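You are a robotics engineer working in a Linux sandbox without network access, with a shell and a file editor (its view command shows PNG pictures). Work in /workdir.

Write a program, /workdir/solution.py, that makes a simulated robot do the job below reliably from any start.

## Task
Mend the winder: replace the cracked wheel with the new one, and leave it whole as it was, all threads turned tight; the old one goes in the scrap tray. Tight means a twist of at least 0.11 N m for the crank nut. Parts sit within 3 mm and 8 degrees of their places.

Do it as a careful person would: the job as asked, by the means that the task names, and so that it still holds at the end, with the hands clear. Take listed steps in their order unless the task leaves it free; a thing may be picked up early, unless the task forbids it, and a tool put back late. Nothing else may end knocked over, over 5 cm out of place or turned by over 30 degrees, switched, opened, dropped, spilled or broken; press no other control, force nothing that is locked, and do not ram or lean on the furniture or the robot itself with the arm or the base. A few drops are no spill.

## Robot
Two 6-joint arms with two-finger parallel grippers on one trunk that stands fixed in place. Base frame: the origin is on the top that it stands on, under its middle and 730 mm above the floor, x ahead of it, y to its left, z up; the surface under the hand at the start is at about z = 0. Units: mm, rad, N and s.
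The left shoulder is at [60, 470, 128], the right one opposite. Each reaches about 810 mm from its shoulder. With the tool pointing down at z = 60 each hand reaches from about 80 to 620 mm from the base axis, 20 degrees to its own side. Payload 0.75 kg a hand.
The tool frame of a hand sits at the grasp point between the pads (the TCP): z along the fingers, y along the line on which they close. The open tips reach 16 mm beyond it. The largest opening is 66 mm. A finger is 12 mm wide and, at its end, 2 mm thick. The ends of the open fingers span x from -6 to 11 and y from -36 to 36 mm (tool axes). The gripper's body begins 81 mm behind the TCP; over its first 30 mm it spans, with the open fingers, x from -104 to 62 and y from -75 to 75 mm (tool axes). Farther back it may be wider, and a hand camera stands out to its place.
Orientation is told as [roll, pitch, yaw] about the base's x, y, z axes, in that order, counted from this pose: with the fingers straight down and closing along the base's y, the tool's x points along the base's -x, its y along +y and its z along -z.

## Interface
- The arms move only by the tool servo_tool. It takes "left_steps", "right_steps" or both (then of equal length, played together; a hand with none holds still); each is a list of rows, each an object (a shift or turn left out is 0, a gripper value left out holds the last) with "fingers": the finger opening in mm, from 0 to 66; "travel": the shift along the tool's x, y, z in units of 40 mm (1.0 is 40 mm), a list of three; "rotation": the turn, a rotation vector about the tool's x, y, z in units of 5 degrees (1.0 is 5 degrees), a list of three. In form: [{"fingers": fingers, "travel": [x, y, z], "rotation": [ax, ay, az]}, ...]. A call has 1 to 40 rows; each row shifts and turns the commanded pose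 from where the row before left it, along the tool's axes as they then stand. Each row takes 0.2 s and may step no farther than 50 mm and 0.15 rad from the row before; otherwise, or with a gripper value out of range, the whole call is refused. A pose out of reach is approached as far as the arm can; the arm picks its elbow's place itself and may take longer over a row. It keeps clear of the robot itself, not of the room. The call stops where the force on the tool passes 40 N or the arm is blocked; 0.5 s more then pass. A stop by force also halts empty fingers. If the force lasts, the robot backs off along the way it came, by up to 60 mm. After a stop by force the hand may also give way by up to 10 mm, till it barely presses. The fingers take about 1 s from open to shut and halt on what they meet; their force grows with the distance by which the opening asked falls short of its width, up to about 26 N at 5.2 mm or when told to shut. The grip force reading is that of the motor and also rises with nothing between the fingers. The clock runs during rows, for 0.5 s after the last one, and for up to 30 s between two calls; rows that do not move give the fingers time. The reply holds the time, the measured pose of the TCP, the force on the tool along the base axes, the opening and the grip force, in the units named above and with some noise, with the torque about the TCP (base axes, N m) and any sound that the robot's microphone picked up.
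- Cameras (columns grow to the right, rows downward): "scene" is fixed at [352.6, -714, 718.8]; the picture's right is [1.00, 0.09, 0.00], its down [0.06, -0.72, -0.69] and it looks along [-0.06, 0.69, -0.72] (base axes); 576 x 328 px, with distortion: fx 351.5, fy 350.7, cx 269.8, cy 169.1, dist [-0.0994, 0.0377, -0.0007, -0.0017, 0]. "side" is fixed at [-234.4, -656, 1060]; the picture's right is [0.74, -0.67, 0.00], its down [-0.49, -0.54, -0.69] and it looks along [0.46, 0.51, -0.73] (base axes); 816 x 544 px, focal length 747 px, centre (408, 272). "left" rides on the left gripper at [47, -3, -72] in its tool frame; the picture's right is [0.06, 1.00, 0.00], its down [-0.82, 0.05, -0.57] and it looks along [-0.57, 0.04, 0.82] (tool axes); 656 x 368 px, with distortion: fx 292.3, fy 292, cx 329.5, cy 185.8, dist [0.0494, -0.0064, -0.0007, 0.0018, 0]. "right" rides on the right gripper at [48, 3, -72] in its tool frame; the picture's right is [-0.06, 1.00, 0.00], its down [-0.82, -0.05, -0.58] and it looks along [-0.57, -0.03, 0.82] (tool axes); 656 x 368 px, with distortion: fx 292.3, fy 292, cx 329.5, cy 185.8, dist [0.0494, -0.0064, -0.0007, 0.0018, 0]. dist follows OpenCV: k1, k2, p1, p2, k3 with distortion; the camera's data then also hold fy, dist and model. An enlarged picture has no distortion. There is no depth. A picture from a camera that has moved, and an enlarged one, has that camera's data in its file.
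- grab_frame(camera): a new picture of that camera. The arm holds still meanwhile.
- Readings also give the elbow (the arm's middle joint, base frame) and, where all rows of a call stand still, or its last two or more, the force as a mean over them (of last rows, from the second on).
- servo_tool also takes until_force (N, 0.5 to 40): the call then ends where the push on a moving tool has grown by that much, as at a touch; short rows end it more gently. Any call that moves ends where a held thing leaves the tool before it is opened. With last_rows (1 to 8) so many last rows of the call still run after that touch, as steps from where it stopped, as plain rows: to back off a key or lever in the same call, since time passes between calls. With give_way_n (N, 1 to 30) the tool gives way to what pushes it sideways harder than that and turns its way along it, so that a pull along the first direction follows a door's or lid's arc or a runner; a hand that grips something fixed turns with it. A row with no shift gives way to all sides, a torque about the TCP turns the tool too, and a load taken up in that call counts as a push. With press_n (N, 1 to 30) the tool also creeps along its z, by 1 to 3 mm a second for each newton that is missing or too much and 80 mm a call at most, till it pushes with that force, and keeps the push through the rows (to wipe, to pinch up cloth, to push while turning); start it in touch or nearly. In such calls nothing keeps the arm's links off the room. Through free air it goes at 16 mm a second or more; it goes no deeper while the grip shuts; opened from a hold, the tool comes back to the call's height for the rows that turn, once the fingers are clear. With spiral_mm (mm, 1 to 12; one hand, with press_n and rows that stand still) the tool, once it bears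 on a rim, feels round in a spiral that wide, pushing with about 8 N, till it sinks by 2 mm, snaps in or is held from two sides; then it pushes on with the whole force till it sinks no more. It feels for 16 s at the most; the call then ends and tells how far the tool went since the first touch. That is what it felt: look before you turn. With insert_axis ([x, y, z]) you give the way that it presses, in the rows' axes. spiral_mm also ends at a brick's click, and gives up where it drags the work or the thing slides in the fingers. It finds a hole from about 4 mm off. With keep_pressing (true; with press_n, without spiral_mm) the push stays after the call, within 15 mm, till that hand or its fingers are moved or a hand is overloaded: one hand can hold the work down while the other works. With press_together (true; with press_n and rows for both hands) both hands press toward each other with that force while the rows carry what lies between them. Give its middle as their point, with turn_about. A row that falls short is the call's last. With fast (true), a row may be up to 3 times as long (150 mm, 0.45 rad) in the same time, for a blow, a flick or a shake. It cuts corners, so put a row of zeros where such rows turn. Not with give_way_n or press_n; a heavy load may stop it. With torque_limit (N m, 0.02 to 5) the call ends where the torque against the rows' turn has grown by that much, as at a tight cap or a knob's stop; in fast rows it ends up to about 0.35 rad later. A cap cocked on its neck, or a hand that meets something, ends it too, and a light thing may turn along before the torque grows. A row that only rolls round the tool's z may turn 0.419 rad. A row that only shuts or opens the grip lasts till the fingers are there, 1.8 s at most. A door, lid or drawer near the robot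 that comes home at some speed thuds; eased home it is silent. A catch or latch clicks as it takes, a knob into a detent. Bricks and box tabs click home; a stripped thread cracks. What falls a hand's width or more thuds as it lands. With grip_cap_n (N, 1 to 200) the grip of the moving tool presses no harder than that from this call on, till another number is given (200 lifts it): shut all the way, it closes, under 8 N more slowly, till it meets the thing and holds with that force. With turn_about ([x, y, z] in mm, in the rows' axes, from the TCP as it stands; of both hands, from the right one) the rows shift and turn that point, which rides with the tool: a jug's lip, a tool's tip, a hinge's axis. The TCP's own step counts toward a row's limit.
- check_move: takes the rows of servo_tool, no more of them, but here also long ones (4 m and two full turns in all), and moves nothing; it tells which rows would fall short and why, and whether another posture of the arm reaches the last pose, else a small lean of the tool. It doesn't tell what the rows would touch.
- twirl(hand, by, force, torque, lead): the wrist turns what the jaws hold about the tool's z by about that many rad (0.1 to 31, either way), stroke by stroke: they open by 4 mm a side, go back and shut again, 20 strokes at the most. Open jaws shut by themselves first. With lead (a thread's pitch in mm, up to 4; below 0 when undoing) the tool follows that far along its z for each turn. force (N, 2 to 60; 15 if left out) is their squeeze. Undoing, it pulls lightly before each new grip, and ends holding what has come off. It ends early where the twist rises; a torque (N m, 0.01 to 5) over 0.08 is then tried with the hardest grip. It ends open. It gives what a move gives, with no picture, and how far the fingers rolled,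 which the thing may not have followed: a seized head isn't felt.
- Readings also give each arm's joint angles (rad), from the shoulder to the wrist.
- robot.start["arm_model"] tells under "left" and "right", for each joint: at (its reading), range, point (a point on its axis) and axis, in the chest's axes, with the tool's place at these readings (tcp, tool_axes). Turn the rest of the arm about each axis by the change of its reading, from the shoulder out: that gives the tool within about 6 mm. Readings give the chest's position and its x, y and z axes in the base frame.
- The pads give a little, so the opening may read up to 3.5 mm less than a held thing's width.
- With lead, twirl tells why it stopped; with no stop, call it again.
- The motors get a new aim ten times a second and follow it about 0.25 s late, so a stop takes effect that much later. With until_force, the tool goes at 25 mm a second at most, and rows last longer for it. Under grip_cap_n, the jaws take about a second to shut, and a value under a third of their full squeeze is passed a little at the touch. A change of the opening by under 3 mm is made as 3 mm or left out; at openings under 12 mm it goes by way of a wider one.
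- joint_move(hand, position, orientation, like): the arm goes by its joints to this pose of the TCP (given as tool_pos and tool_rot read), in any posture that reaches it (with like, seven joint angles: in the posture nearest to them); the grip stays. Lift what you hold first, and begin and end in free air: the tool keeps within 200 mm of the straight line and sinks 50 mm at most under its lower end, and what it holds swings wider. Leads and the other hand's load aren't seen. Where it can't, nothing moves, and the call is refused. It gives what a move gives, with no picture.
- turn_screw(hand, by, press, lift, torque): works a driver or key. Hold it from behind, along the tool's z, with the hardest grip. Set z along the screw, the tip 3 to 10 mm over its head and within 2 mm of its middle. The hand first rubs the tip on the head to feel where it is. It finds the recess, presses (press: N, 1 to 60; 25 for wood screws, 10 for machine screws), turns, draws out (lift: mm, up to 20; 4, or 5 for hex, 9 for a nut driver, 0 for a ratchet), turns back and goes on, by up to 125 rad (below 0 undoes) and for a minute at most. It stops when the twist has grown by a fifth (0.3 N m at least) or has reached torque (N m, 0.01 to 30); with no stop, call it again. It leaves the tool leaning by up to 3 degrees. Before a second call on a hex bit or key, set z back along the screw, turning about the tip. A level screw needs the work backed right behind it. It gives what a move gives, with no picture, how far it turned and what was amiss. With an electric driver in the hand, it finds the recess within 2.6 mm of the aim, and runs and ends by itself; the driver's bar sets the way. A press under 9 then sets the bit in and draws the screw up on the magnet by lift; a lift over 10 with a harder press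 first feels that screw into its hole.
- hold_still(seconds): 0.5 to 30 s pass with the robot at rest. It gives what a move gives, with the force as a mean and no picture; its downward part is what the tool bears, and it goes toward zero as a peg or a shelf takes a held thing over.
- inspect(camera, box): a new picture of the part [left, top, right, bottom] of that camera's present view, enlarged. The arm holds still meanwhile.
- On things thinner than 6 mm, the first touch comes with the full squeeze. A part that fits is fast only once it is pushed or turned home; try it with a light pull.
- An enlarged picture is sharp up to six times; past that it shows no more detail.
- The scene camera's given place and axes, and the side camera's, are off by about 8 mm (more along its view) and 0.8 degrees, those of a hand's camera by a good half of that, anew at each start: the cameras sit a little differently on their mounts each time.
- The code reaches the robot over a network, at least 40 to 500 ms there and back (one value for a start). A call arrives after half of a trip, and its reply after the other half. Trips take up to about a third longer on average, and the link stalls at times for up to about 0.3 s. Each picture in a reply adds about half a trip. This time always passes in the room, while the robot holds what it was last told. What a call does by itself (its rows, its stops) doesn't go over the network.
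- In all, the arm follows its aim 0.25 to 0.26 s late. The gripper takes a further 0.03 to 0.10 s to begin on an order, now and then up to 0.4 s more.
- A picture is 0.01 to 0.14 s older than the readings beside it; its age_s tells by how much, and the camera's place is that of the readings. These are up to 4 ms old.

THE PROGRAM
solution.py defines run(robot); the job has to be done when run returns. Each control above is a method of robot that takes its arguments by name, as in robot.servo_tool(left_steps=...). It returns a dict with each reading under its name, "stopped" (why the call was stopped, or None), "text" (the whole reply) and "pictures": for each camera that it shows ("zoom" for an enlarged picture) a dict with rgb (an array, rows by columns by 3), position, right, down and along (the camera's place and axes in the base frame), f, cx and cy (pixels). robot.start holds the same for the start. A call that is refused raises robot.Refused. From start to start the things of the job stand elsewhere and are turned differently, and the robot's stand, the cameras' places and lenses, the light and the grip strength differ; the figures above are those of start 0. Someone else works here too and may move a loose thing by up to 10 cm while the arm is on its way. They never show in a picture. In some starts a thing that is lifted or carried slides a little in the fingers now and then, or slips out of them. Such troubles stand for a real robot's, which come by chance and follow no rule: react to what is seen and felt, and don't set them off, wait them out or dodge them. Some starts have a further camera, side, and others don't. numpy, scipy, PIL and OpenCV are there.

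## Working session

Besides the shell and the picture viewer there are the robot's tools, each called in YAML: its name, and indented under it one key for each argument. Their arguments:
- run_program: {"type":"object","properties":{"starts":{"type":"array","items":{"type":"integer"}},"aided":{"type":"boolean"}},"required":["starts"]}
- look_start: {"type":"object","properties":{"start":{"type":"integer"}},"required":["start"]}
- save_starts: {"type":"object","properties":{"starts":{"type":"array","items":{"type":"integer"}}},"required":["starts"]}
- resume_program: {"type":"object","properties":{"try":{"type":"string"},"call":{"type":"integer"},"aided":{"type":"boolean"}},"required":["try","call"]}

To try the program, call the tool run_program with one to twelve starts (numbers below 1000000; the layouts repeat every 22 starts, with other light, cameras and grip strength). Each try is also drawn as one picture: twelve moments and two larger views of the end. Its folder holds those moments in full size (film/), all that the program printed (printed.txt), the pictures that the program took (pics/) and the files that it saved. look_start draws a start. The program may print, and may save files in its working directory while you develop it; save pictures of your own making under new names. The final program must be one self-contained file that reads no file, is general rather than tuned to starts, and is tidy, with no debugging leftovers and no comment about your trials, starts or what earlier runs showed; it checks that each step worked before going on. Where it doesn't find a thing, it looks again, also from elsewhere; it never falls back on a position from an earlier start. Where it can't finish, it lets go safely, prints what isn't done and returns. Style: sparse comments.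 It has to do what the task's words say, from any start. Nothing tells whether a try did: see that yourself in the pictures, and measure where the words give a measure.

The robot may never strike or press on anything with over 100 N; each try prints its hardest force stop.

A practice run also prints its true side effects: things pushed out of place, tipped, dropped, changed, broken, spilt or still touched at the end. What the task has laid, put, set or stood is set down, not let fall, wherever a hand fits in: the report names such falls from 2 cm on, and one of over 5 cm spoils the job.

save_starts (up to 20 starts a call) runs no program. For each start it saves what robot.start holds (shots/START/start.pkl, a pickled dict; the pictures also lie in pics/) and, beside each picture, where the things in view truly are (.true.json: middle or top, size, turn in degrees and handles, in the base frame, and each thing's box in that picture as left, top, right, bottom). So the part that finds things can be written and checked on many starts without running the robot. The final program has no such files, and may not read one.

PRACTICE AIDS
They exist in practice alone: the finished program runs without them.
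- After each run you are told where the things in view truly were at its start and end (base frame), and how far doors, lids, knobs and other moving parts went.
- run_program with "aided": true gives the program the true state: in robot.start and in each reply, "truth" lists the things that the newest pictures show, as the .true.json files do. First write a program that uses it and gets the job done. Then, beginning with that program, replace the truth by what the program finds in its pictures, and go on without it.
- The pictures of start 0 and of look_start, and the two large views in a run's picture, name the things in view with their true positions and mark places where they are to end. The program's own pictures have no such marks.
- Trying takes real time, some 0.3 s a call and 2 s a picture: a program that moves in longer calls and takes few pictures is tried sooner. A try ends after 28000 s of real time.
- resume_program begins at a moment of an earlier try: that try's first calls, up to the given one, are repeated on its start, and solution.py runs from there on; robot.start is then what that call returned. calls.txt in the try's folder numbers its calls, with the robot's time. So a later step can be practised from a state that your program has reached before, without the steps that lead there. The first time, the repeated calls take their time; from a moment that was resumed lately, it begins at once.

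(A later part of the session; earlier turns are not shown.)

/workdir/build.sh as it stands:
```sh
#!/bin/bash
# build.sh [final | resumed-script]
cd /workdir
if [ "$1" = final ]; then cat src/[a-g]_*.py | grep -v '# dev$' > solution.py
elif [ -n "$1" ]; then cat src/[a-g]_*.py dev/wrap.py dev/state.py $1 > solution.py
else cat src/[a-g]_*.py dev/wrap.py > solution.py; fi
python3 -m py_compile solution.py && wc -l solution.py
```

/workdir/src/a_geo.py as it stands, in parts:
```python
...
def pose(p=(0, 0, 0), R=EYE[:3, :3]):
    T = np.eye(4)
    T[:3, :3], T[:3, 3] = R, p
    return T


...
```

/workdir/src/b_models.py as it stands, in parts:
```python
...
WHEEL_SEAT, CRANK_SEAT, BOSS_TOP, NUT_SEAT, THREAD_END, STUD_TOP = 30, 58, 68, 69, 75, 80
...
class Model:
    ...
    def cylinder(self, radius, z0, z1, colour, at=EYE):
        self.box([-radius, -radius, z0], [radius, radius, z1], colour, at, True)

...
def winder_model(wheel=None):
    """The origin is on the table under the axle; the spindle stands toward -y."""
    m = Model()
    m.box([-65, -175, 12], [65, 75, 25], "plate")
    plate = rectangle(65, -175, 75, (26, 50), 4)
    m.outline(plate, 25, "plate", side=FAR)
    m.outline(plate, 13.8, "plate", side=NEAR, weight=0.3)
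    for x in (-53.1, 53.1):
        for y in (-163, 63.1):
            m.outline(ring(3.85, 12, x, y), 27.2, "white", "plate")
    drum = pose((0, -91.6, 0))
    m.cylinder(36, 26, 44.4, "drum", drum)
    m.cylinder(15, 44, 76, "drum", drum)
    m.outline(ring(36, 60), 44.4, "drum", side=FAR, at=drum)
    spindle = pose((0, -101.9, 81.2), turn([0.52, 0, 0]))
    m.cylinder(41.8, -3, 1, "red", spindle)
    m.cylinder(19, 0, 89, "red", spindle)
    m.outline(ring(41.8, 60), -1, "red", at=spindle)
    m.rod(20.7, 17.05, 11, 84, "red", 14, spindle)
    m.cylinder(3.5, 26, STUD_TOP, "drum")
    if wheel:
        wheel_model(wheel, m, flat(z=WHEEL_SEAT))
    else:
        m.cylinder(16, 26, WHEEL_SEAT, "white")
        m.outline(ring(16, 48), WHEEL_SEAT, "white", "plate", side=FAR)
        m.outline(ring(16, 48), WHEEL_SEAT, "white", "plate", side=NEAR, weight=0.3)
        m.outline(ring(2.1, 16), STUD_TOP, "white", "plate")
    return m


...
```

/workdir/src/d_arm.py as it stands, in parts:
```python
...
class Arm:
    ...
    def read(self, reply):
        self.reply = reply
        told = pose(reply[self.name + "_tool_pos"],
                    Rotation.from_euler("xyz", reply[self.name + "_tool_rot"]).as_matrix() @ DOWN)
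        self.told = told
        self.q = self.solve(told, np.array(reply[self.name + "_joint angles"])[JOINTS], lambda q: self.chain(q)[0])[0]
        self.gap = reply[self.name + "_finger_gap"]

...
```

```bash
cd /workdir; cat src/f_work.py
```

```text
# ---------------------------------------------------------------- looking, moving and handling

ALL_ROUND = np.radians(np.arange(-180, 180, 10))


def leeway(T, across=4):
    """How far a part that is thought to lie like this may differ."""
    on_level_ground = tilt(T) < 0.015 and T[2, 3] < TRAY_FLOOR + 3
    return spread(across, 1, 0.004, 0.1) if on_level_ground else spread(across, 2.5, 0.06, 0.1)


def levelled(T):
    return flat(*T[:3, 3], heading(T)) if tilt(T) < 0.06 else T


class Workplace:
    def __init__(self, robot):
        self.robot = robot
        self.left, self.right = self.arms = [Arm(robot, "left"), Arm(robot, "right")]
        self.board = Thing("board", board_model())
        self.winder = Thing("winder", winder_model("yellow"),
                            [(26, 190, hue_of("plate", "yellow", "red"), slab(65, -175, 75, 35)),
                             (42, 80, hue_of("yellow", "wood"), disc(50, 75))], ALL_ROUND)
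        self.tray = Thing("tray", tray_model(), [(20, 150, hue_of("blue"), slab(80, -80, 80, 25))],
                          np.radians(np.arange(-45, 45, 5)))
        self.nut = Thing("nut", nut_model(), [(10, 26, hue_of("brass"), disc(12, 25))],
                         width=26, pinch=(0, 0, 3.5), seat=THREAD_END)
        self.crank = Thing("crank", crank_model(), [(8, 75, hue_of("wood", "plate"), slab(16, -17, 60, 14))],
                           ALL_ROUND, 32, (0, 8, 2), CRANK_SEAT)
        wheel = dict(width=40, pinch=(0, 0, 15.5), seat=WHEEL_SEAT)
        self.old_wheel = Thing("cracked wheel", wheel_model("yellow"),
                               [(12, 76, hue_of("yellow"), disc(50, 75))], **wheel)
        self.new_wheel = Thing("new wheel", wheel_model("white"),
                               [(12, 76, brightness, disc(50, 75)), (10, 60, darkness, rim(50, 57))], **wheel)
        self.world = World(self.arms, [self.board, self.winder, self.tray, self.nut, self.crank,
                                       self.old_wheel, self.new_wheel])
        self.mounted = [self.old_wheel, self.crank, self.nut]
        self.active = None

    # ------------------------------------------------------------ places and ways

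    def on_winder(self, x=0, y=0, z=0, yaw=0):
        return flat(*self.winder.pose[:2, 3], 0, heading(self.winder.pose)) @ flat(x, y, z, yaw)

    def over_axle(self, z, yaw, x=0, y=0):
        return self.on_winder(x, y) @ tool_pose((0, 0, z), yaw)

    def off_axle(self, T):
        return np.linalg.norm(T[:2, 3] - self.winder.pose[:2, 3])

    def headroom(self, arm, a, b):
        """The height of the TCP at which the hand and its load clear all that stands between two points."""
        points = np.vstack([apply(T, model.corners()) for model, T in self.world.placed()])
        along = np.clip((points[:, :2] - a) @ (b - a) / ((b - a) @ (b - a) + 1e-9), 0, 1)
        near = np.linalg.norm(points[:, :2] - a - along[:, None] * (b - a), axis=1) < 75
        below = max(16, arm.grip[2, 3] if arm.held else 0)
        return max(points[near, 2].max(initial=0) + 15, 78) + below

    def clear_of(self, arm, T):
        return raised(T, max(self.headroom(arm, T[:2, 3], T[:2, 3]) - T[2, 3], 0))

    def move(self, arm, goal):
        here = arm.tool()
        height = self.headroom(arm, here[:2, 3], goal[:2, 3])
        way = [arm.eased(raised(T, height - T[2, 3])) for T in (here, goal) if T[2, 3] < height - 3]
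        if np.linalg.norm(here[:2, 3] - goal[:2, 3]) < 10 and abs(between(here, goal)[5]) < 0.2:
            way = []
        arm.glide(*way, goal, pace=22 if arm.held else 35)

    def rest(self, arm):
        self.move(arm, tool_pose((125, 290 * arm.side, 105), -QUARTER * arm.side))

    def travel(self, arm, goal):
        """One arm works at a time; the other waits at its own side."""
        if self.active not in (None, arm):
            self.rest(self.active)
        self.active = arm
        self.move(arm, goal)

    # ------------------------------------------------------------ looking

    def look(self, arm, thing, **options):
        view = arm.close_up(thing.corners()) if thing in (self.nut, self.crank) else arm.picture()
        return self.world.observe(arm, view, thing, **options)

    def winder_moved(self, before):
        for part in self.mounted:
            if part.pose is not None:
                part.pose = self.winder.pose @ inv(before) @ part.pose

    def look_at_winder(self, arm, slide=2.0):
        before, view = self.winder.pose, arm.picture()
        for doubt in (slide, 8):
            self.world.loosen(self.winder, spread(doubt, 0, 0, doubt / 100))
            if self.world.observe(arm, view, self.winder, 4 + 2 * doubt):
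                return self.winder_moved(before)
        raise Trouble("the winder is not where it stood")

    def check_grip(self, arm, turn_doubt=0.03):
        for doubt in (1, 3):
            view = arm.close_up(apply(arm.tool() @ arm.grip, arm.held.model.corners()))
            if self.world.observe_held(arm, view, spread(1.5, 1.5, 0.04, turn_doubt) * doubt ** 2, 3.5 * doubt):
                return view
        raise Trouble(f"the {arm.held.name} is not held as it should be")

    def views(self, arm, thing, height):
        """Pictures round the thing's last place and then all over the arm's side of the table."""
        spots = [thing.pose[:2, 3] + shift for shift in ((0, 0), (0, 90), (0, -90), (-90, 0), (60, 0))]
        for x, y in spots + list(grid([210, 360], np.array([0, 150, 300]) * arm.side)):
            spot = np.array([min(x, self.winder.pose[0, 3] + 70), y + 35 * arm.side])
            spot *= max(1, (TRUNK_CLEARANCE + 10) / np.linalg.norm(spot))
            goal = arm.eased(self.clear_of(arm, tool_pose((*spot, height), -QUARTER * arm.side)))
            if arm.strain(goal) > 30 or spot[1] * arm.side < -120:
                continue
            self.travel(arm, goal)
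            yield arm.picture(), (x, y)
        raise Trouble(f"the {thing.name} was not found")

    def likely_places(self, arm, view, thing, centre, yaws):
        places = match_patterns([(view, arm.camera())], thing.patterns, centre, 170, yaws)
        say('candidates', np.round(places, 2).tolist())  # dev
        return [place[1:] for place in places if place[0] > 0.25]

    def find_fixture(self, arm, thing, doubt):
        """Find the winder or the tray, which stand level."""
        before = thing.pose
        self.world.loosen(thing, spread(doubt, 0, 0, doubt / 200))
        for view, centre in self.views(arm, thing, 220 if thing is self.winder else 175):
            for yaws in (heading(before) + np.radians(np.arange(-20, 21, 4)), thing.yaws):
                for x, y, yaw in self.likely_places(arm, view, thing, centre, yaws)[:1]:
                    place = flat(x, y, before[2, 3], yaw)
                    if np.hypot(*between(before, place)[:2]) > 50 or abs(between(before, place)[5]) > 0.25:
                        self.world.put(thing, place, spread(20, 0.01, 1e-4, 0.12))
                    if self.world.observe(arm, view, thing, 22, 0.5, [place]):
                        return self.winder_moved(before) if thing is self.winder else None
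                    thing.pose = before

    def find_part(self, arm, thing):
        last = thing.pose
        for view, centre in self.views(arm, thing, 175):
            eye, height = arm.camera()[:3, 3], thing.patterns[0][0]
            guesses = []
            for x, y, yaw in self.likely_places(arm, view, thing, centre, thing.yaws):
                seen, z = np.array([x, y]), 0
                for _ in range(3):
                    spot = seen + (eye[:2] - seen) * z / (eye[2] - height)
                    z = np.median(surface(self.world.placed(thing), apply(flat(*spot, 0, yaw), thing.sole)[:, :2]))
                lying = self.world.resting(thing, *spot, yaw)
                guesses += [lying] + ([flat(*spot, z, yaw)] if tilt(lying) > 0.01 else [])
                if self.off_axle(lying) < 25:
                    guesses.insert(0, flat(*self.winder.pose[:2, 3], thing.seat, yaw))
            for guess in guesses:
                self.world.put(thing, guess, leeway(guess, 8))
                small = thing in (self.nut, self.crank)
                if self.world.observe(arm, arm.close_up(thing.corners()) if small else view, thing, 10, 0.6):
                    return
            thing.pose = last

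    # ------------------------------------------------------------ handling

    def best_hold(self, arm, thing, holds, yaw):
        """The hold that leaves the hand most room, strains the arm least and is nearest to this yaw."""
        points = hand_points(thing.width + 16)
        margin = np.where(points[:, 2] < -70, 25, 10)

        def cost(hold):
            T = thing.pose @ hold
            crowding = np.maximum(margin - self.world.room(apply(T, points), thing), 0).sum()
            return crowding + arm.strain(T) + arm.strain(raised(T, 55)) + abs(arm.unpack(T)[3] - yaw) + 10 * tilt(hold)

        return min(holds, key=cost)

    def pick(self, arm, thing, holds, yaw, orient=None):
        """Take a part with one of these holds, looking at it again until it is right under the hand."""
        arm.fingers(thing.width + 16)
        for _ in range(5):
            before = levelled(thing.pose)
            hold = self.best_hold(arm, thing, holds, yaw)
            above = raised(before @ hold, 50)
            self.travel(arm, above)
            self.world.put(thing, thing.pose, leeway(thing.pose))
            if not self.look(arm, thing, reach=8, least=0.5):
                self.find_part(arm, thing)
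                continue
            if orient:
                orient(arm)
            goal = levelled(thing.pose) @ self.best_hold(arm, thing, holds, arm.unpack(above)[3])
            shift = between(above, raised(goal, 50))
            if np.linalg.norm(shift[:3]) < 12 and abs(shift[5]) < 0.8:
                break
        else:
            raise Trouble(f"the {thing.name} does not keep still")
        arm.settle(raised(goal, 18), 1.5, 3)
        arm.settle(goal, 1, 1)
        say('pick', between(goal, arm.tool()))  # dev
        arm.fingers(0)
        if abs(arm.gap - thing.width + 1.5) > 4:
            raise Trouble(f"the fingers missed the {thing.name}")
        self.carry(arm, thing, inv(arm.tool()) @ levelled(thing.pose))
        self.lift(arm)

    def carry(self, arm, thing, grip):
        arm.held, arm.grip, thing.pose = thing, grip, None
        arm.grip[1, 3] = 0
        arm.lag_cov[1:3, 0, 0] += 0.003 ** 2
        if thing in self.mounted:
            self.mounted.remove(thing)

    def lift(self, arm):
        """Straight up, and slowly, until the load is off the stud or the ground."""
        load = arm.tool() @ arm.grip
        rise = 20
        if self.off_axle(load) < 15:
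            rise = STUD_TOP + 12 - load[2, 3]
            self.world.loosen(self.winder, spread(2, 0, 0, 0.02))
        if rise > 0:
            arm.glide(raised(arm.tool(), rise), pace=4.5, learn=False)

    def let_go(self, arm):
        thing, arm.held = arm.held, None
        self.world.put(thing, levelled(arm.tool() @ arm.grip), spread(2, 2, 0.03, 0.05))
        arm.fingers(thing.width + 13)
        arm.lag_cov[1:3, 0, 0] += 0.003 ** 2
        arm.glide(raised(arm.tool(), 50), pace=12)

    def height_over(self, arm, seat):
        return (arm.tool() @ arm.grip)[2, 3] - seat[2, 3]

    def set_down(self, arm, place):
        self.travel(arm, raised(place @ inv(arm.grip), 35))
        self.check_grip(arm)
        goal = place @ inv(arm.grip)
        arm.settle(raised(goal, 8), 3, 2.5)
        for depth in (1.5, 4):
            arm.glide(raised(goal, -depth), pace=3, learn=False)
            if self.height_over(arm, place) < 1 or arm.push() > 5:
                break
        say('set down', p6(arm.tool() @ arm.grip), arm.push())  # dev
        thing = arm.held
        self.let_go(arm)
        thing.pose = self.world.resting(thing, *thing.pose[:2, 3], heading(thing.pose))

    def park(self, arm, spots, other_arm=None):
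        """Set the load down at the best of these spots: roomy, level, within reach and near the winder."""
        thing, now = arm.held, arm.tool() @ arm.grip

        def place_at(spot):
            roll = wrap(arm.unpack(arm.tool())[3] - arm.bearing(flat(*spot)))
            place = flat(*spot, 0, heading(now) + np.clip(roll, -2.3, 2.3) - roll)
            heights = surface(self.world.placed(), apply(place, thing.sole)[:, :2])
            return raised(place, heights.max()), np.ptp(heights)

        def cost(spot):
            place, uneven = place_at(spot)
            ground = apply(flat(*spot, 10, heading(place)), thing.sole)
            room = self.world.room(ground, self.board).min()
            crowding = 0.3 * max(35 - room, 0) + 4 * max(10 - room, 0) + max(16 - self.world.room(ground).min(), 0)
            strain = sum(a.strain(tool_pose((*spot, 30), -QUARTER * a.side)) for a in (arm, other_arm) if a)
            return 2 * uneven + crowding + strain + 0.02 * self.off_axle(place)

        self.set_down(arm, place_at(min(spots, key=cost))[0])

    def put_aside(self, arm):
        self.park(arm, grid(np.arange(110, 250, 15), np.arange(150, 330, 20) * arm.side))

    def slip_on(self, arm, seat, entry, play):
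        """Lower the held part onto its seat; where it catches, lift it and try a little to the side."""
        for shift in np.vstack([np.zeros((2, 2)), ring(play, 5)[0], ring(2 * play, 6)[0]]):
            goal = seat @ flat(*shift) @ inv(arm.grip)
            arm.settle(raised(goal, entry + 3), play / 2, 1.5, arm.grip[:3, 3])
            height, pushes = self.height_over(arm, seat), 0
            for _ in range(15):
                wanted = max(height - (5 if entry - height < 10 else 9), -1.5)
                pushes += wanted < -1
                arm.glide(raised(goal, wanted), pace=2, learn=False)
                height = self.height_over(arm, seat)
                say('slip', p6(inv(seat) @ arm.tool() @ arm.grip), 'wanted', round(wanted, 1), arm.reply[arm.name + '_force'])  # dev
                if height < 0 or pushes > 1 or (height > wanted + 1.5 and arm.push() > 4):
                    break
            if height < 2.5:
                return
            arm.glide(raised(goal, height + 5), learn=False)
            entry = height
            self.check_grip(arm, 0.002 if arm.held is not self.crank else 0.03)
        raise Trouble(f"the {arm.held.name} does not go on")
```

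```bash
cd /workdir; cat src/g_job.py; cat dev/wrap.py
```

```text
# ---------------------------------------------------------------- the job

PITCH = 1.0
STROKE = 5.0
NUT_HOLD = 20
WANTED_TWIST, LEAST_TWIST = 0.19, 0.14
ANY_TURN = np.radians(np.arange(-180, 180, 15))
LEANS = np.array([-0.45, -0.3, -0.15, 0, 0.15, 0.3, 0.45])


class Job(Workplace):
    def __init__(self, robot):
        super().__init__(robot)
        self.nut_arm = self.stray = None
        self.calibrated = []
        self.scrapped = self.tight = False

    def steps_left(self):
        on, stripped = self.mounted, self.old_wheel not in self.mounted
        steps = [("find the winder", self.survey, bool(self.calibrated)),
                 ("get back the part that fell", self.retrieve, self.stray is None),
                 ("take the nut off", self.undo_nut, stripped or self.nut not in on),
                 ("take the crank off", self.take_off_crank, stripped or self.crank not in on),
                 ("take the cracked wheel off", self.take_off_wheel, stripped),
                 ("put the cracked wheel in the tray", self.scrap_wheel, self.scrapped),
                 ("fit the new wheel", self.fit_wheel, self.new_wheel in on),
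                 ("fit the crank", self.fit_crank, stripped and self.crank in on),
                 ("start the nut on its thread", self.start_nut, stripped and self.nut in on),
                 ("tighten the nut", self.tighten_nut, self.tight)]
        return [(name, step) for name, step, done in steps if not done]

    # ------------------------------------------------------------ finding one's bearings

    def survey(self):
        scene = View(self.robot.start["pictures"]["scene"])
        views = [(scene, scene.told)]
        for arm in self.arms:
            arm.lens.hide_fingers(arm.mount, arm.gap)
            views.append((arm.lens, arm.lens.told))
        for thing, z, half in ((self.winder, 0, 250), (self.tray, BOARD_TOP, 450), (self.new_wheel, BOARD_TOP, 450)):
            _, x, y, yaw = match_patterns(views, thing.patterns, (340, 50), half, thing.yaws, 5, 1)[0]
            say('start', thing.name, _, x, y, yaw)  # dev
            self.world.put(thing, flat(x, y, z, yaw), spread(20, 0.01, 1e-4, 0.12))
        self.dress()
        for arm in self.arms:
            self.rest(arm)
            for shift in ((-10, 50 * arm.side, 0), (0, -60 * arm.side, 30), None):
                if arm.find_mount() or shift is None:
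                    break
                arm.glide(flat(*shift) @ arm.tool())
        self.nut_arm = min(self.arms, key=lambda arm: arm.stretch(self.over_axle(90, 0)))
        self.calibrate(self.nut_arm)
        self.dress()

    def dress(self):
        self.world.put(self.board, self.on_winder(), spread(0, 0, 0, 0))
        self.crank.pose, self.nut.pose = self.on_winder(z=CRANK_SEAT), self.on_winder(z=NUT_SEAT)

    def calibrate(self, arm):
        """Look at the winder from two sides."""
        if arm not in self.calibrated:
            self.find_fixture(arm, self.winder, 2)
            arm.glide(arm.eased(self.over_axle(160, 0, x=-25)))
            self.look_at_winder(arm, 0)
            self.calibrated.append(arm)

    def mount(self, thing):
        self.mounted.append(thing)
        if thing is self.new_wheel:
            self.winder.model, thing.pose = winder_model("white"), None

    def is_seated(self, arm, thing):
        """Look whether the part that was just let go of sits down on the axle."""
        self.world.put(thing, thing.pose, spread(2, 4, 0.04, 0.1))
        if self.look(arm, thing, least=0.45):
            return self.off_axle(thing.pose) < 8 and thing.pose[2, 3] < thing.seat + 3 and tilt(thing.pose) < 0.1
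        return False

    # ------------------------------------------------------------ the nut

    def nut_grip(self, arm, T, roll):
        """The tool on the axis of a nut at T, with the wrist at this roll."""
        return tool_pose(T[:3, 3] + [0, 0, NUT_HOLD], arm.bearing(T) + roll)

    def reach_for_nut(self, arm):
        yaw = -QUARTER * arm.side
        arm.fingers(34)
        self.travel(arm, arm.eased(self.over_axle(135, yaw)))
        self.look_at_winder(arm)
        height = self.nut.pose[2, 3]
        self.world.put(self.nut, self.on_winder(z=height), spread(0.5, 0.3 + 0.5 * (height > 70), 0.002, 0.002))
        arm.settle(self.over_axle(height + NUT_HOLD + 19, yaw), 1.5, 3)
        arm.settle(self.over_axle(height + NUT_HOLD, yaw), 1.5, 2)

    def regrip_nut(self, arm, roll):
        arm.roll(roll - arm.q[5], opening=32)
        self.world.loosen(self.nut, spread(1.5, 0.3, 0, 0))
        if not (self.look(arm, self.nut, reach=2.5) or self.look(arm, self.nut, reach=6)):
            self.stray = self.nut
            raise Trouble("the nut is not on the stud")
        arm.settle(self.nut_grip(arm, self.nut.pose, roll), 0.9, 1.5)
        say('grip', p6(inv(self.nut.pose) @ arm.tool()))  # dev
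        arm.fingers(18)
        if abs(arm.gap - 24.5) > 3:
            raise Trouble("the fingers missed the nut")

    def turn_nut(self, arm, angle):
        rise = PITCH * angle / (2 * np.pi)
        arm.roll(angle, rise)
        self.nut.pose = raised(self.nut.pose, rise)

    def nut_is_free(self, arm):
        before = arm.tool()
        for pull in (2.5, 4):
            start = arm.tool()
            arm.glide(raised(start, pull), learn=False)
            say('pull', round(arm.tool()[2, 3] - start[2, 3], 1), arm.reply[arm.name + '_force'])  # dev
            if arm.tool()[2, 3] - start[2, 3] < pull / 2 and arm.push() < -5:
                arm.glide(before, learn=False)
                return False
        return True

    def undo_nut(self):
        arm = self.nut_arm
        self.reach_for_nut(arm)
        for _ in range(14):
            self.regrip_nut(arm, -STROKE / 2)
            self.turn_nut(arm, STROKE)
            depth = (inv(arm.tool()) @ self.nut.pose)[2, 3]
            if self.nut.pose[2, 3] > THREAD_END - 0.35 and self.nut_is_free(arm):
                break
        else:
            raise Trouble("the nut does not come off")
        self.carry(arm, self.nut, pose((0, 0, depth), DOWN))
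        arm.fingers(0)
        self.lift(arm)
        self.put_aside(arm)

    def start_nut(self):
        arm, nut = self.nut_arm, self.nut
        yaw = -QUARTER * arm.side
        self.pick(arm, nut, [nut.hold(a) for a in ANY_TURN], yaw)
        self.travel(arm, arm.eased(self.over_axle(125, yaw, x=-20)))
        self.look_at_winder(arm)
        arm.glide(self.over_axle(106, yaw))
        arm.roll(STROKE / 2 - arm.q[5])
        self.check_grip(arm, 0.002)
        if np.hypot(*arm.grip[:2, 3]) > 2 or tilt(arm.grip) > 0.06 or arm.grip[2, 3] > 24:
            raise Trouble("the nut is askew in the fingers")
        arm.grip = pose(arm.grip[:3, 3], DOWN)
        for _ in range(3):
            seat = self.on_winder(z=THREAD_END)
            self.slip_on(arm, flat(*seat[:3, 3], arm.bearing(seat) + STROKE / 2), STUD_TOP - THREAD_END, 1.2)
            arm.roll(-STROKE, -PITCH * STROKE / (2 * np.pi))
            if not self.nut_is_free(arm):
                break
            arm.roll(STROKE)
        else:
            raise Trouble("the thread does not take")
        arm.held = None
        self.world.put(nut, self.on_winder(z=THREAD_END - 0.8), spread(1, 0.4, 0.002, 0.002))
        self.mount(nut)

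    def steady_twist(self, arm):
        readings = [arm.twist_felt()]
        for _ in range(2):
            arm.servo([{}])
            readings.append(arm.twist_felt())
        return np.mean(readings)

    def creep_tight(self, arm, friction):
        """Turn on in small steps for the rest of the stroke; gives the greatest twist that was borne."""
        twist, best, loaded = 0, 0, 0
        while arm.q[5] > -STROKE / 2 and best < WANTED_TWIST and loaded < 1.2:
            step = 0.3 if twist < 0.04 else 0.08
            self.turn_nut(arm, -step)
            twist = arm.twist_felt() - friction
            if twist > LEAST_TWIST:
                twist = self.steady_twist(arm) - friction
            best, loaded = max(best, twist), loaded + step * (best > 0.08)
            say('twist', round(arm.q[5], 2), round(twist, 3), arm.gap)  # dev
        return best

    def tighten_nut(self):
        arm = self.nut_arm
        if self.active is not arm or self.off_axle(arm.tool()) > 8 or arm.tool()[2, 3] > THREAD_END + NUT_HOLD + 5:
            self.reach_for_nut(arm)
        idle, borne = [], [0]
        for _ in range(14):
            self.regrip_nut(arm, STROKE / 2)
            free_run = (self.nut.pose[2, 3] - NUT_SEAT - 0.45) / PITCH * 2 * np.pi
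            if free_run > 0.5:
                self.turn_nut(arm, -min(free_run, STROKE))
                idle.append(arm.twist_felt())
            if free_run < STROKE - 0.5:
                borne.append(self.creep_tight(arm, np.median(idle) if idle else 0.07))
                if borne[-1] > WANTED_TWIST or min(borne[-2:]) > LEAST_TWIST:
                    break
        else:
            raise Trouble("the nut does not get tight")
        say('friction', np.round(idle, 2))  # dev
        arm.roll(-arm.q[5], opening=32)
        self.world.loosen(self.nut, spread(1.5, 0.5, 0, 0))
        if not self.look(arm, self.nut, reach=3) or self.nut.pose[2, 3] > NUT_SEAT + 1.5:
            raise Trouble("the nut is not down on the crank")
        self.tight = True
        arm.glide(arm.eased(raised(arm.tool(), 50)), pace=12)

    # ------------------------------------------------------------ crank and wheels

    def lean_at_axle(self, thing):
        """The lean with which the left hand, its camera toward the spindle, works at the axle."""
        return min(np.arange(0, 0.4, 0.03), key=lambda lean: lean + max(
            self.left.stretch(self.on_winder(z=STUD_TOP + 5) @ thing.hold(QUARTER, lean)), EASY_REACH))

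    def take_off_crank(self):
        arm, crank = self.left, self.crank
        self.calibrate(arm)
        hold = crank.hold(QUARTER, self.lean_at_axle(crank))
        self.pick(arm, crank, [hold], QUARTER)
        self.put_aside(arm)

    def take_off_wheel(self):
        arm, wheel = self.nut_arm, self.old_wheel
        if arm is self.right:
            self.find_fixture(arm, self.tray, 5)
        self.winder.model, wheel.pose = winder_model(), self.on_winder(z=WHEEL_SEAT)
        self.pick(arm, wheel, [wheel.hold(*h) for h in grid(ANY_TURN, LEANS)], QUARTER if arm is self.left else 0)
        if arm is self.left:
            self.hand_over()

    def hand_over(self):
        """Set the left hand's load down where the right one reaches it."""
        self.park(self.left, grid(np.arange(180, 230, 4), [-20, 0, 20]), self.right)

    def scrap_wheel(self):
        arm, wheel = self.right, self.old_wheel
        holds = [wheel.hold(*h) for h in grid(ANY_TURN, LEANS)]
        if arm.held is None:
            if wheel.pose[1, 3] > 60:
                self.pick(self.left, wheel, holds, -QUARTER)
                self.hand_over()
            self.find_fixture(arm, self.tray, 5)
            self.find_part(arm, wheel)
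            self.pick(arm, wheel, holds, 0)
        for y in (-60, -240):
            spot = self.on_winder(-130, y)[:2, 3]
            spot *= max(1, (TRUNK_CLEARANCE + 10) / np.linalg.norm(spot))
            if arm.tool()[1, 3] > spot[1] + 30:
                self.travel(arm, self.clear_of(arm, tool_pose((*spot, 0), 0)))
        wheel_turn = heading(tool_pose((0, 0, 0), 0) @ arm.grip)
        self.travel(arm, flat(*self.tray.pose[:2, 3], TRAY_FLOOR + 45, wheel_turn) @ inv(arm.grip))
        self.world.loosen(self.tray, spread(4, 0, 0, 0.04))
        if not self.look(arm, self.tray, reach=10):
            raise Trouble("the tray is not where it stood")
        self.set_down(arm, flat(*self.tray.pose[:2, 3], TRAY_FLOOR, wheel_turn))
        self.world.put(wheel, wheel.pose, spread(4, 3, 0.04, 0.1))
        if not (self.look(arm, wheel, reach=8) and wheel.pose[2, 3] < TRAY_FLOOR + 6 and tilt(wheel.pose) < 0.1):
            self.stray = wheel
            raise Trouble("the cracked wheel does not lie flat in the tray")
        self.scrapped = True

    def boss_turn(self, arm, wheel):
        view = arm.close_up(apply(wheel, grid([-16, 16], [-16, 16], [38])))
        if self.new_wheel.pose is not None:
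            self.world.observe(arm, view, self.new_wheel, 3, 0.4)
            wheel = self.new_wheel.pose
        yaw, clarity = boss_yaw(view, inv(arm.camera()) @ wheel)
        say('boss', np.degrees(yaw), clarity)  # dev
        if clarity < 1.3:
            raise Trouble("the wheel's square boss cannot be made out")
        return yaw

    def square_up(self, arm):
        """Turn the new wheel's frame to its square boss."""
        yaw = self.boss_turn(arm, self.new_wheel.pose)
        self.new_wheel.pose = self.new_wheel.pose @ flat(yaw=yaw)

    def fit_wheel(self):
        arm, wheel = self.left, self.new_wheel
        self.find_part(arm, wheel)
        lean = self.lean_at_axle(wheel)
        self.pick(arm, wheel, [wheel.hold(k * QUARTER, lean) for k in range(4)], QUARTER / 2, self.square_up)
        arm.grip = arm.grip @ flat(yaw=QUARTER * round((-QUARTER - heading(pose(R=DOWN) @ arm.grip)) / QUARTER))
        beside = self.on_winder(-100, 0, STUD_TOP + 12)
        self.travel(arm, beside @ inv(arm.grip))
        self.look_at_winder(arm, 3)
        arm.glide(self.on_winder(z=STUD_TOP + 12) @ inv(arm.grip), pace=18)
        self.check_grip(arm, 0.002)
        self.slip_on(arm, self.on_winder(z=WHEEL_SEAT), STUD_TOP - WHEEL_SEAT, 1.2)
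        self.let_go(arm)
        if not self.is_seated(arm, wheel):
            self.stray = wheel
            raise Trouble("the new wheel is not down on its seat")
        self.mount(wheel)

    def fit_crank(self):
        arm, crank = self.left, self.crank
        self.travel(arm, self.on_winder(z=WHEEL_SEAT + 50) @ self.new_wheel.hold(QUARTER, self.lean_at_axle(crank)))
        self.look_at_winder(arm, 3)
        boss = wrap(self.boss_turn(arm, self.on_winder(z=WHEEL_SEAT)) + 0.5, QUARTER) - 0.5
        self.pick(arm, crank, [crank.hold(QUARTER, self.lean_at_axle(crank))], QUARTER)
        self.travel(arm, self.on_winder(0, 25, STUD_TOP + 15) @ inv(arm.grip))
        self.look_at_winder(arm)
        self.check_grip(arm)
        seat = self.on_winder(z=CRANK_SEAT, yaw=boss)
        arm.glide(raised(seat, STUD_TOP + 8 - CRANK_SEAT) @ inv(arm.grip))
        arm.settle(raised(seat, STUD_TOP + 5 - CRANK_SEAT) @ inv(arm.grip), 2, 3)
        self.slip_on(arm, seat, BOSS_TOP - CRANK_SEAT, 0.8)
        if abs(boss) > 0.03:
            arm.glide(self.on_winder(z=CRANK_SEAT + 1) @ inv(arm.grip), learn=False)
        self.let_go(arm)
        if not self.is_seated(arm, crank) or abs(between(self.on_winder(), crank.pose)[5]) > 0.1:
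            self.stray = crank
            raise Trouble("the crank does not sit on the boss as it did")
        self.mount(crank)

    # ------------------------------------------------------------ mishaps

    def let_go_safely(self):
        """Put down what is held and bring the hand up."""
        arm = self.active
        if arm is None:
            return
        if arm.held and arm.holds(arm.held):
            try:
                self.lift(arm)
                self.put_aside(arm)
            except Trouble:
                if arm.held and arm.holds(arm.held):
                    raise
        if arm.held:
            self.stray, arm.held = arm.held, None
            fall = arm.tool() @ arm.grip
            self.stray.pose = flat(*fall[:2, 3], 0, heading(fall))
        elif arm.gap < 45:
            arm.fingers(arm.gap + 9)
        arm.glide(arm.eased(self.clear_of(arm, arm.tool())), pace=12)

    def recover(self):
        self.let_go_safely()
        if self.active in self.calibrated and not self.stray:
            self.find_fixture(self.active, self.winder, 8)

    def retrieve(self):
        """Find the part that fell, and move it if it is in the way."""
        arm, thing = self.active, self.stray
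        if thing in self.mounted:
            self.mounted.remove(thing)
        self.find_part(arm, thing)
        _, y, z = thing.pose[:3, 3]
        lies_free = (tilt(thing.pose) < 0.12 and z < BOARD_TOP + 2.5
                     and self.world.room(apply(raised(thing.pose, 24), thing.sole), thing).min() > 15)
        if thing is self.nut and self.off_axle(thing.pose) < 5:
            self.mount(thing)
        elif not (lies_free and (self.scrapped or thing is self.old_wheel or abs(y) > 130)):
            turns = [QUARTER, -QUARTER] if thing is self.crank else ANY_TURN
            self.pick(arm, thing, [thing.hold(*h) for h in grid(turns, LEANS)], -QUARTER * arm.side)
            self.put_aside(arm)
        self.stray = None

    def work(self):
        failures = Counter()
        while self.steps_left() and max(failures.values(), default=0) < 5:
            name, step = self.steps_left()[0]
            say('=====', name)  # dev
            try:
                step()
            except (Trouble, self.robot.Refused) as trouble:
                print(f"Could not {name} at this go: {trouble}.")
                failures[name] += 1
                try:
                    self.recover()
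                except (Trouble, self.robot.Refused) as trouble:
                    print(f"Could not recover: {trouble}.")
        try:
            self.let_go_safely()
            for arm in self.arms:
                self.rest(arm)
        except (Trouble, self.robot.Refused) as trouble:
            print(f"Could not bring the hands to rest: {trouble}.")
        left = [name for name, _ in self.steps_left()]
        print("Not done: " + "; ".join(left) + "." if left else "The winder is mended.")


def run(robot):
    Job(robot).work()


# ---------------------------------------------------------------- development wrapper
import pickle, os, time, traceback, zlib, base64
np.set_printoptions(precision=2, suppress=True, linewidth=200)
class Rec:
    def __init__(s, robot): s.r=robot; s.start=robot.start; s.Refused=robot.Refused; s.log=[]; s.n=0; s.clock=0
    def __getattr__(s, name):
        def call(**k):
            try: r=getattr(s.r,name)(**k)
            except s.Refused as e:
                s.log.append((name,k,{'refused':str(e)})); print('   refused',name,str(e)[:300]); raise
            s.n+=1; s.clock=r.get('clock',s.clock)
            keep=dict(r)
            if 'pictures' in r: keep['pictures']={c:dict(p,rgb=cv2.imencode('.png',p['rgb'])[1].ravel()) for c,p in r['pictures'].items()}
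            s.log.append((name,k,keep))
            extra=[l for l in r['text'].split('\n') if not l.startswith(('left_','right_','chest','clock','left joints','right joints','truth','taken')) and 'times; it has' not in l and l.strip()]
            if extra or r.get('stopped'): print(f'   [{s.n}] {name} >',r.get('stopped'),' | '.join(extra)[:300])
            return r
        return call
REC=None; STATE=None
def say(*a): print(f'[{REC.n} {REC.clock:.0f}s]',*a)
def p6(T):
    if T[2,2]<0: T=T@pose(R=DOWN)
    return f'{T[:3,3].round(1)} yaw {np.degrees(heading(T)):.1f} tip {np.degrees(T[:2,2]).round(1)}'
_fit=fit_edges; FITS=[]
def fit_edges(view,model,expected,cov,others=(),start=None,reach=5):
    f=_fit(view,model,expected,cov,others,start,reach)
    FITS.append((REC.n,view,model,f,others,expected)); del FITS[:-40]
    return f
def overlay(view,model,T,others,sc=1.5):
    im=cv2.resize(view.rgb[...,::-1].astype(np.uint8),None,fx=sc,fy=sc,interpolation=cv2.INTER_CUBIC)
    rows,px,n,c=visible_edges(view,model,T,others)
    if len(rows):
        off,ok=seek_edges(view,px,n,c,3)
        P=lambda x:tuple((((x+.5)*sc-.5)*16).round().astype(int).tolist())
        for u,m,o,k in zip(px,n,off,ok):
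            t=m[::-1]*[2,-2]
            cv2.line(im,P(u-t),P(u+t),(0,255,0) if k and abs(o)<1.3+view.focal[0]/1500 else (255,0,255) if k else (255,100,0),2,cv2.LINE_AA,4)
    return im
def report(tag,f):
    for n,view,model,g,others,exp in FITS[::-1]:
        if g is f:
            d=between(exp,f.pose); sd=np.sqrt(np.diag(f.cov))
            say(f'see {tag}: n {f.count} share {f.share:.2f} d {d[:3].round(1)} {np.degrees(d[3:]).round(1)} sd {sd[:3].round(1)} {np.degrees(sd[3:]).round(1)}')
            os.makedirs('ov',exist_ok=True); cv2.imwrite(f'ov/{n:03d}_{tag.replace(" ","_")}.jpg',overlay(view,model,f.pose,others)); return
def restore(robot):
    S=pickle.loads(zlib.decompress(base64.b64decode(STATE)))
    live=robot.start; robot.start=S['start']; job=Job(robot); robot.start=live
    items={x.name:x for x in job.arms+job.world.things}
    def back(v):
        if isinstance(v,tuple) and len(v)==2 and isinstance(v[0],str) and v[0]=='@': return items.get(v[1])
        if isinstance(v,dict): return {back(k):back(x) for k,x in v.items()}
        if isinstance(v,(list,tuple)): return type(v)(back(x) for x in v)
        return v
    for name,d in S['items'].items():
        if name in items: items[name].__dict__.update(back(d))
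    job.__dict__.update(back(S['job']))
    old=S['slots']; names=[n for n in old if n in items]
    io=np.concatenate([np.arange(old[n].start,old[n].stop) for n in names]); inew=np.concatenate([np.arange(job.world.slot[items[n]].start,job.world.slot[items[n]].stop) for n in names])
    job.world.cov[np.ix_(inew,inew)]=S['cov'][np.ix_(io,io)]
    job.world.last_posture={a:a.q for a in job.arms}
    robot.n=S['n']
    return job
_run=run
def run(robot):
    global REC
    REC=Rec(robot); first=dict(REC.start); t0=time.process_time()
    try:
        if STATE: resumed(restore(REC))
        else: _run(REC)
    except Exception: print(traceback.format_exc())
    finally:
        say('cpu',round(time.process_time()-t0))
        pickle.dump((first,REC.log),open('rec.pkl','wb'))
```

```bash
cd /workdir; python3 - <<'E'
import re
p='src/b_models.py'; s=open(p).read()
s=s.replace('''    m.cylinder(3.5, 26, STUD_TOP, "drum")
''','''    m.cylinder(3.5, 26, STUD_TOP, "drum")
    m.cylinder(5, 26, 150, "drum", pose((38, -157, 0)))
''')
open(p,'w').write(s)
E
./build.sh
```

```text
1656 solution.py
```

run_program:
  starts: [0]

```text
start 0: the program ran to its end; ended at 390 s after 202 calls; force stops 0; side effects: bw worn is still touched; picture: runs/019_start0/film.png
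truly, at the start (base frame, mm): new wheel middle [375.0, 227.0, 27.0], turned 173.0 degrees; crank middle [372.0, 12.0, 84.0], turned 90.0 degrees; crank nut middle [372.0, -10.0, 76.0], turned -90.0 degrees; cracked wheel middle [372.0, -10.0, 49.0], turned -90.0 degrees; scrap tray top [372.0, -310.0, 12.0], turned -90.0 degrees; winder base middle [372.0, -60.0, 87.0], turned -90.0 degrees; parts board middle [372.0, -60.0, 4.0], turned -90.0 degrees; scrap tray middle [372.0, -310.0, 23.0], turned -90.0 degrees; winder leaflet middle [632.0, -41.0, 133.0], turned -89.0 degrees
truly, at the end (base frame, mm): new wheel middle [375.0, 227.0, 27.0], turned 173.0 degrees; crank middle [206.0, 166.0, 26.0], turned 65.0 degrees; crank nut middle [226.0, -151.0, 7.0], turned 3.0 degrees; cracked wheel middle [183.0, -183.0, 119.0], turned -94.0 degrees; scrap tray top [372.0, -310.0, 12.0], turned -90.0 degrees; winder base middle [372.0, -61.0, 87.0], turned -90.0 degrees; scrap tray middle [372.0, -310.0, 23.0], turned -90.0 degrees; parts board middle [372.0, -60.0, 4.0], turned -90.0 degrees
e it stood.
   [175] servo_tool > None right hand out of reach, approached as far as the arm can: row 10 (row 10: the arm would meet the robot's body; short by 8.0 mm and 0.0 rad)
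Could not recover: the right arm was stopped: out of reach.
[175 344s] ===== put the cracked wheel in the tray
[179 349s] see tray: n 11 share 0.58 d [0.1 3.1 0.2] [ 0.  -0.   0.3] sd [5.9 1.1 1.4] [0.4 0.3 0.6]
Could not put the cracked wheel in the tray at this go: the tray is not where it stood.
   [181] servo_tool > None right hand out of reach, approached as far as the arm can: row 10 (row 10: the arm would meet the robot's body; short by 8.0 mm and 0.0 rad)
Could not recover: the right arm was stopped: out of reach.
[181 354s] ===== put the cracked wheel in the tray
[185 359s] see tray: n 11 share 0.58 d [0.  2.3 0.1] [ 0.  -0.   0.1] sd [7.2 1.1 1.4] [0.4 0.3 0.6]
Could not put the cracked wheel in the tray at this go: the tray is not where it stood.
   [187] servo_tool > None right hand out of reach, approached as far as the arm can: row 10 (row 10: the arm would meet the robot's body; short by 8.0 mm and 0.0 rad)
Could not recover: the right arm was stopped: out of reach.
[187 365s] ===== put the cracked wheel in the tray
[191 370s] see tray: n 11 share 0.55 d [0.  3.  0.1] [ 0.  -0.   0.1] sd [8.2 1.1 1.4] [0.4 0.3 0.6]
Could not put the cracked wheel in the tray at this go: the tray is not where it stood.
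   [193] servo_tool > None right hand out of reach, approached as far as the arm can: row 10 (row 10: the arm would meet the robot's body; short by 8.0 mm and 0.0 rad)
Could not recover: the right arm was stopped: out of reach.
[193 376s] ===== put the cracked wheel in the tray
[197 381s] see tray: n 11 share 0.55 d [0.  2.8 0.1] [ 0.  -0.   0.1] sd [9.1 1.1 1.4] [0.4 0.3 0.6]
Could not put the cracked wheel in the tray at this go: the tray is not where it stood.
   [199] servo_tool > None right hand out of reach, approached as far as the arm can: row 10 (row 10: the arm would meet the robot's body; short by 8.0 mm and 0.0 rad)
Could not recover: the right arm was stopped: out of reach.
   [202] servo_tool > None right hand out of reach, approached as far as the arm can: row 1 (row 1: the arm would meet the robot's body; short by 21.0 mm and 0.017 rad)
Could not bring the hands to rest: the right arm was stopped: out of reach.
Not done: put the cracked wheel in the tray; fit the new wheel; fit the crank; start the nut on its thread; tighten the nut.
[202 390s] cpu 12
```

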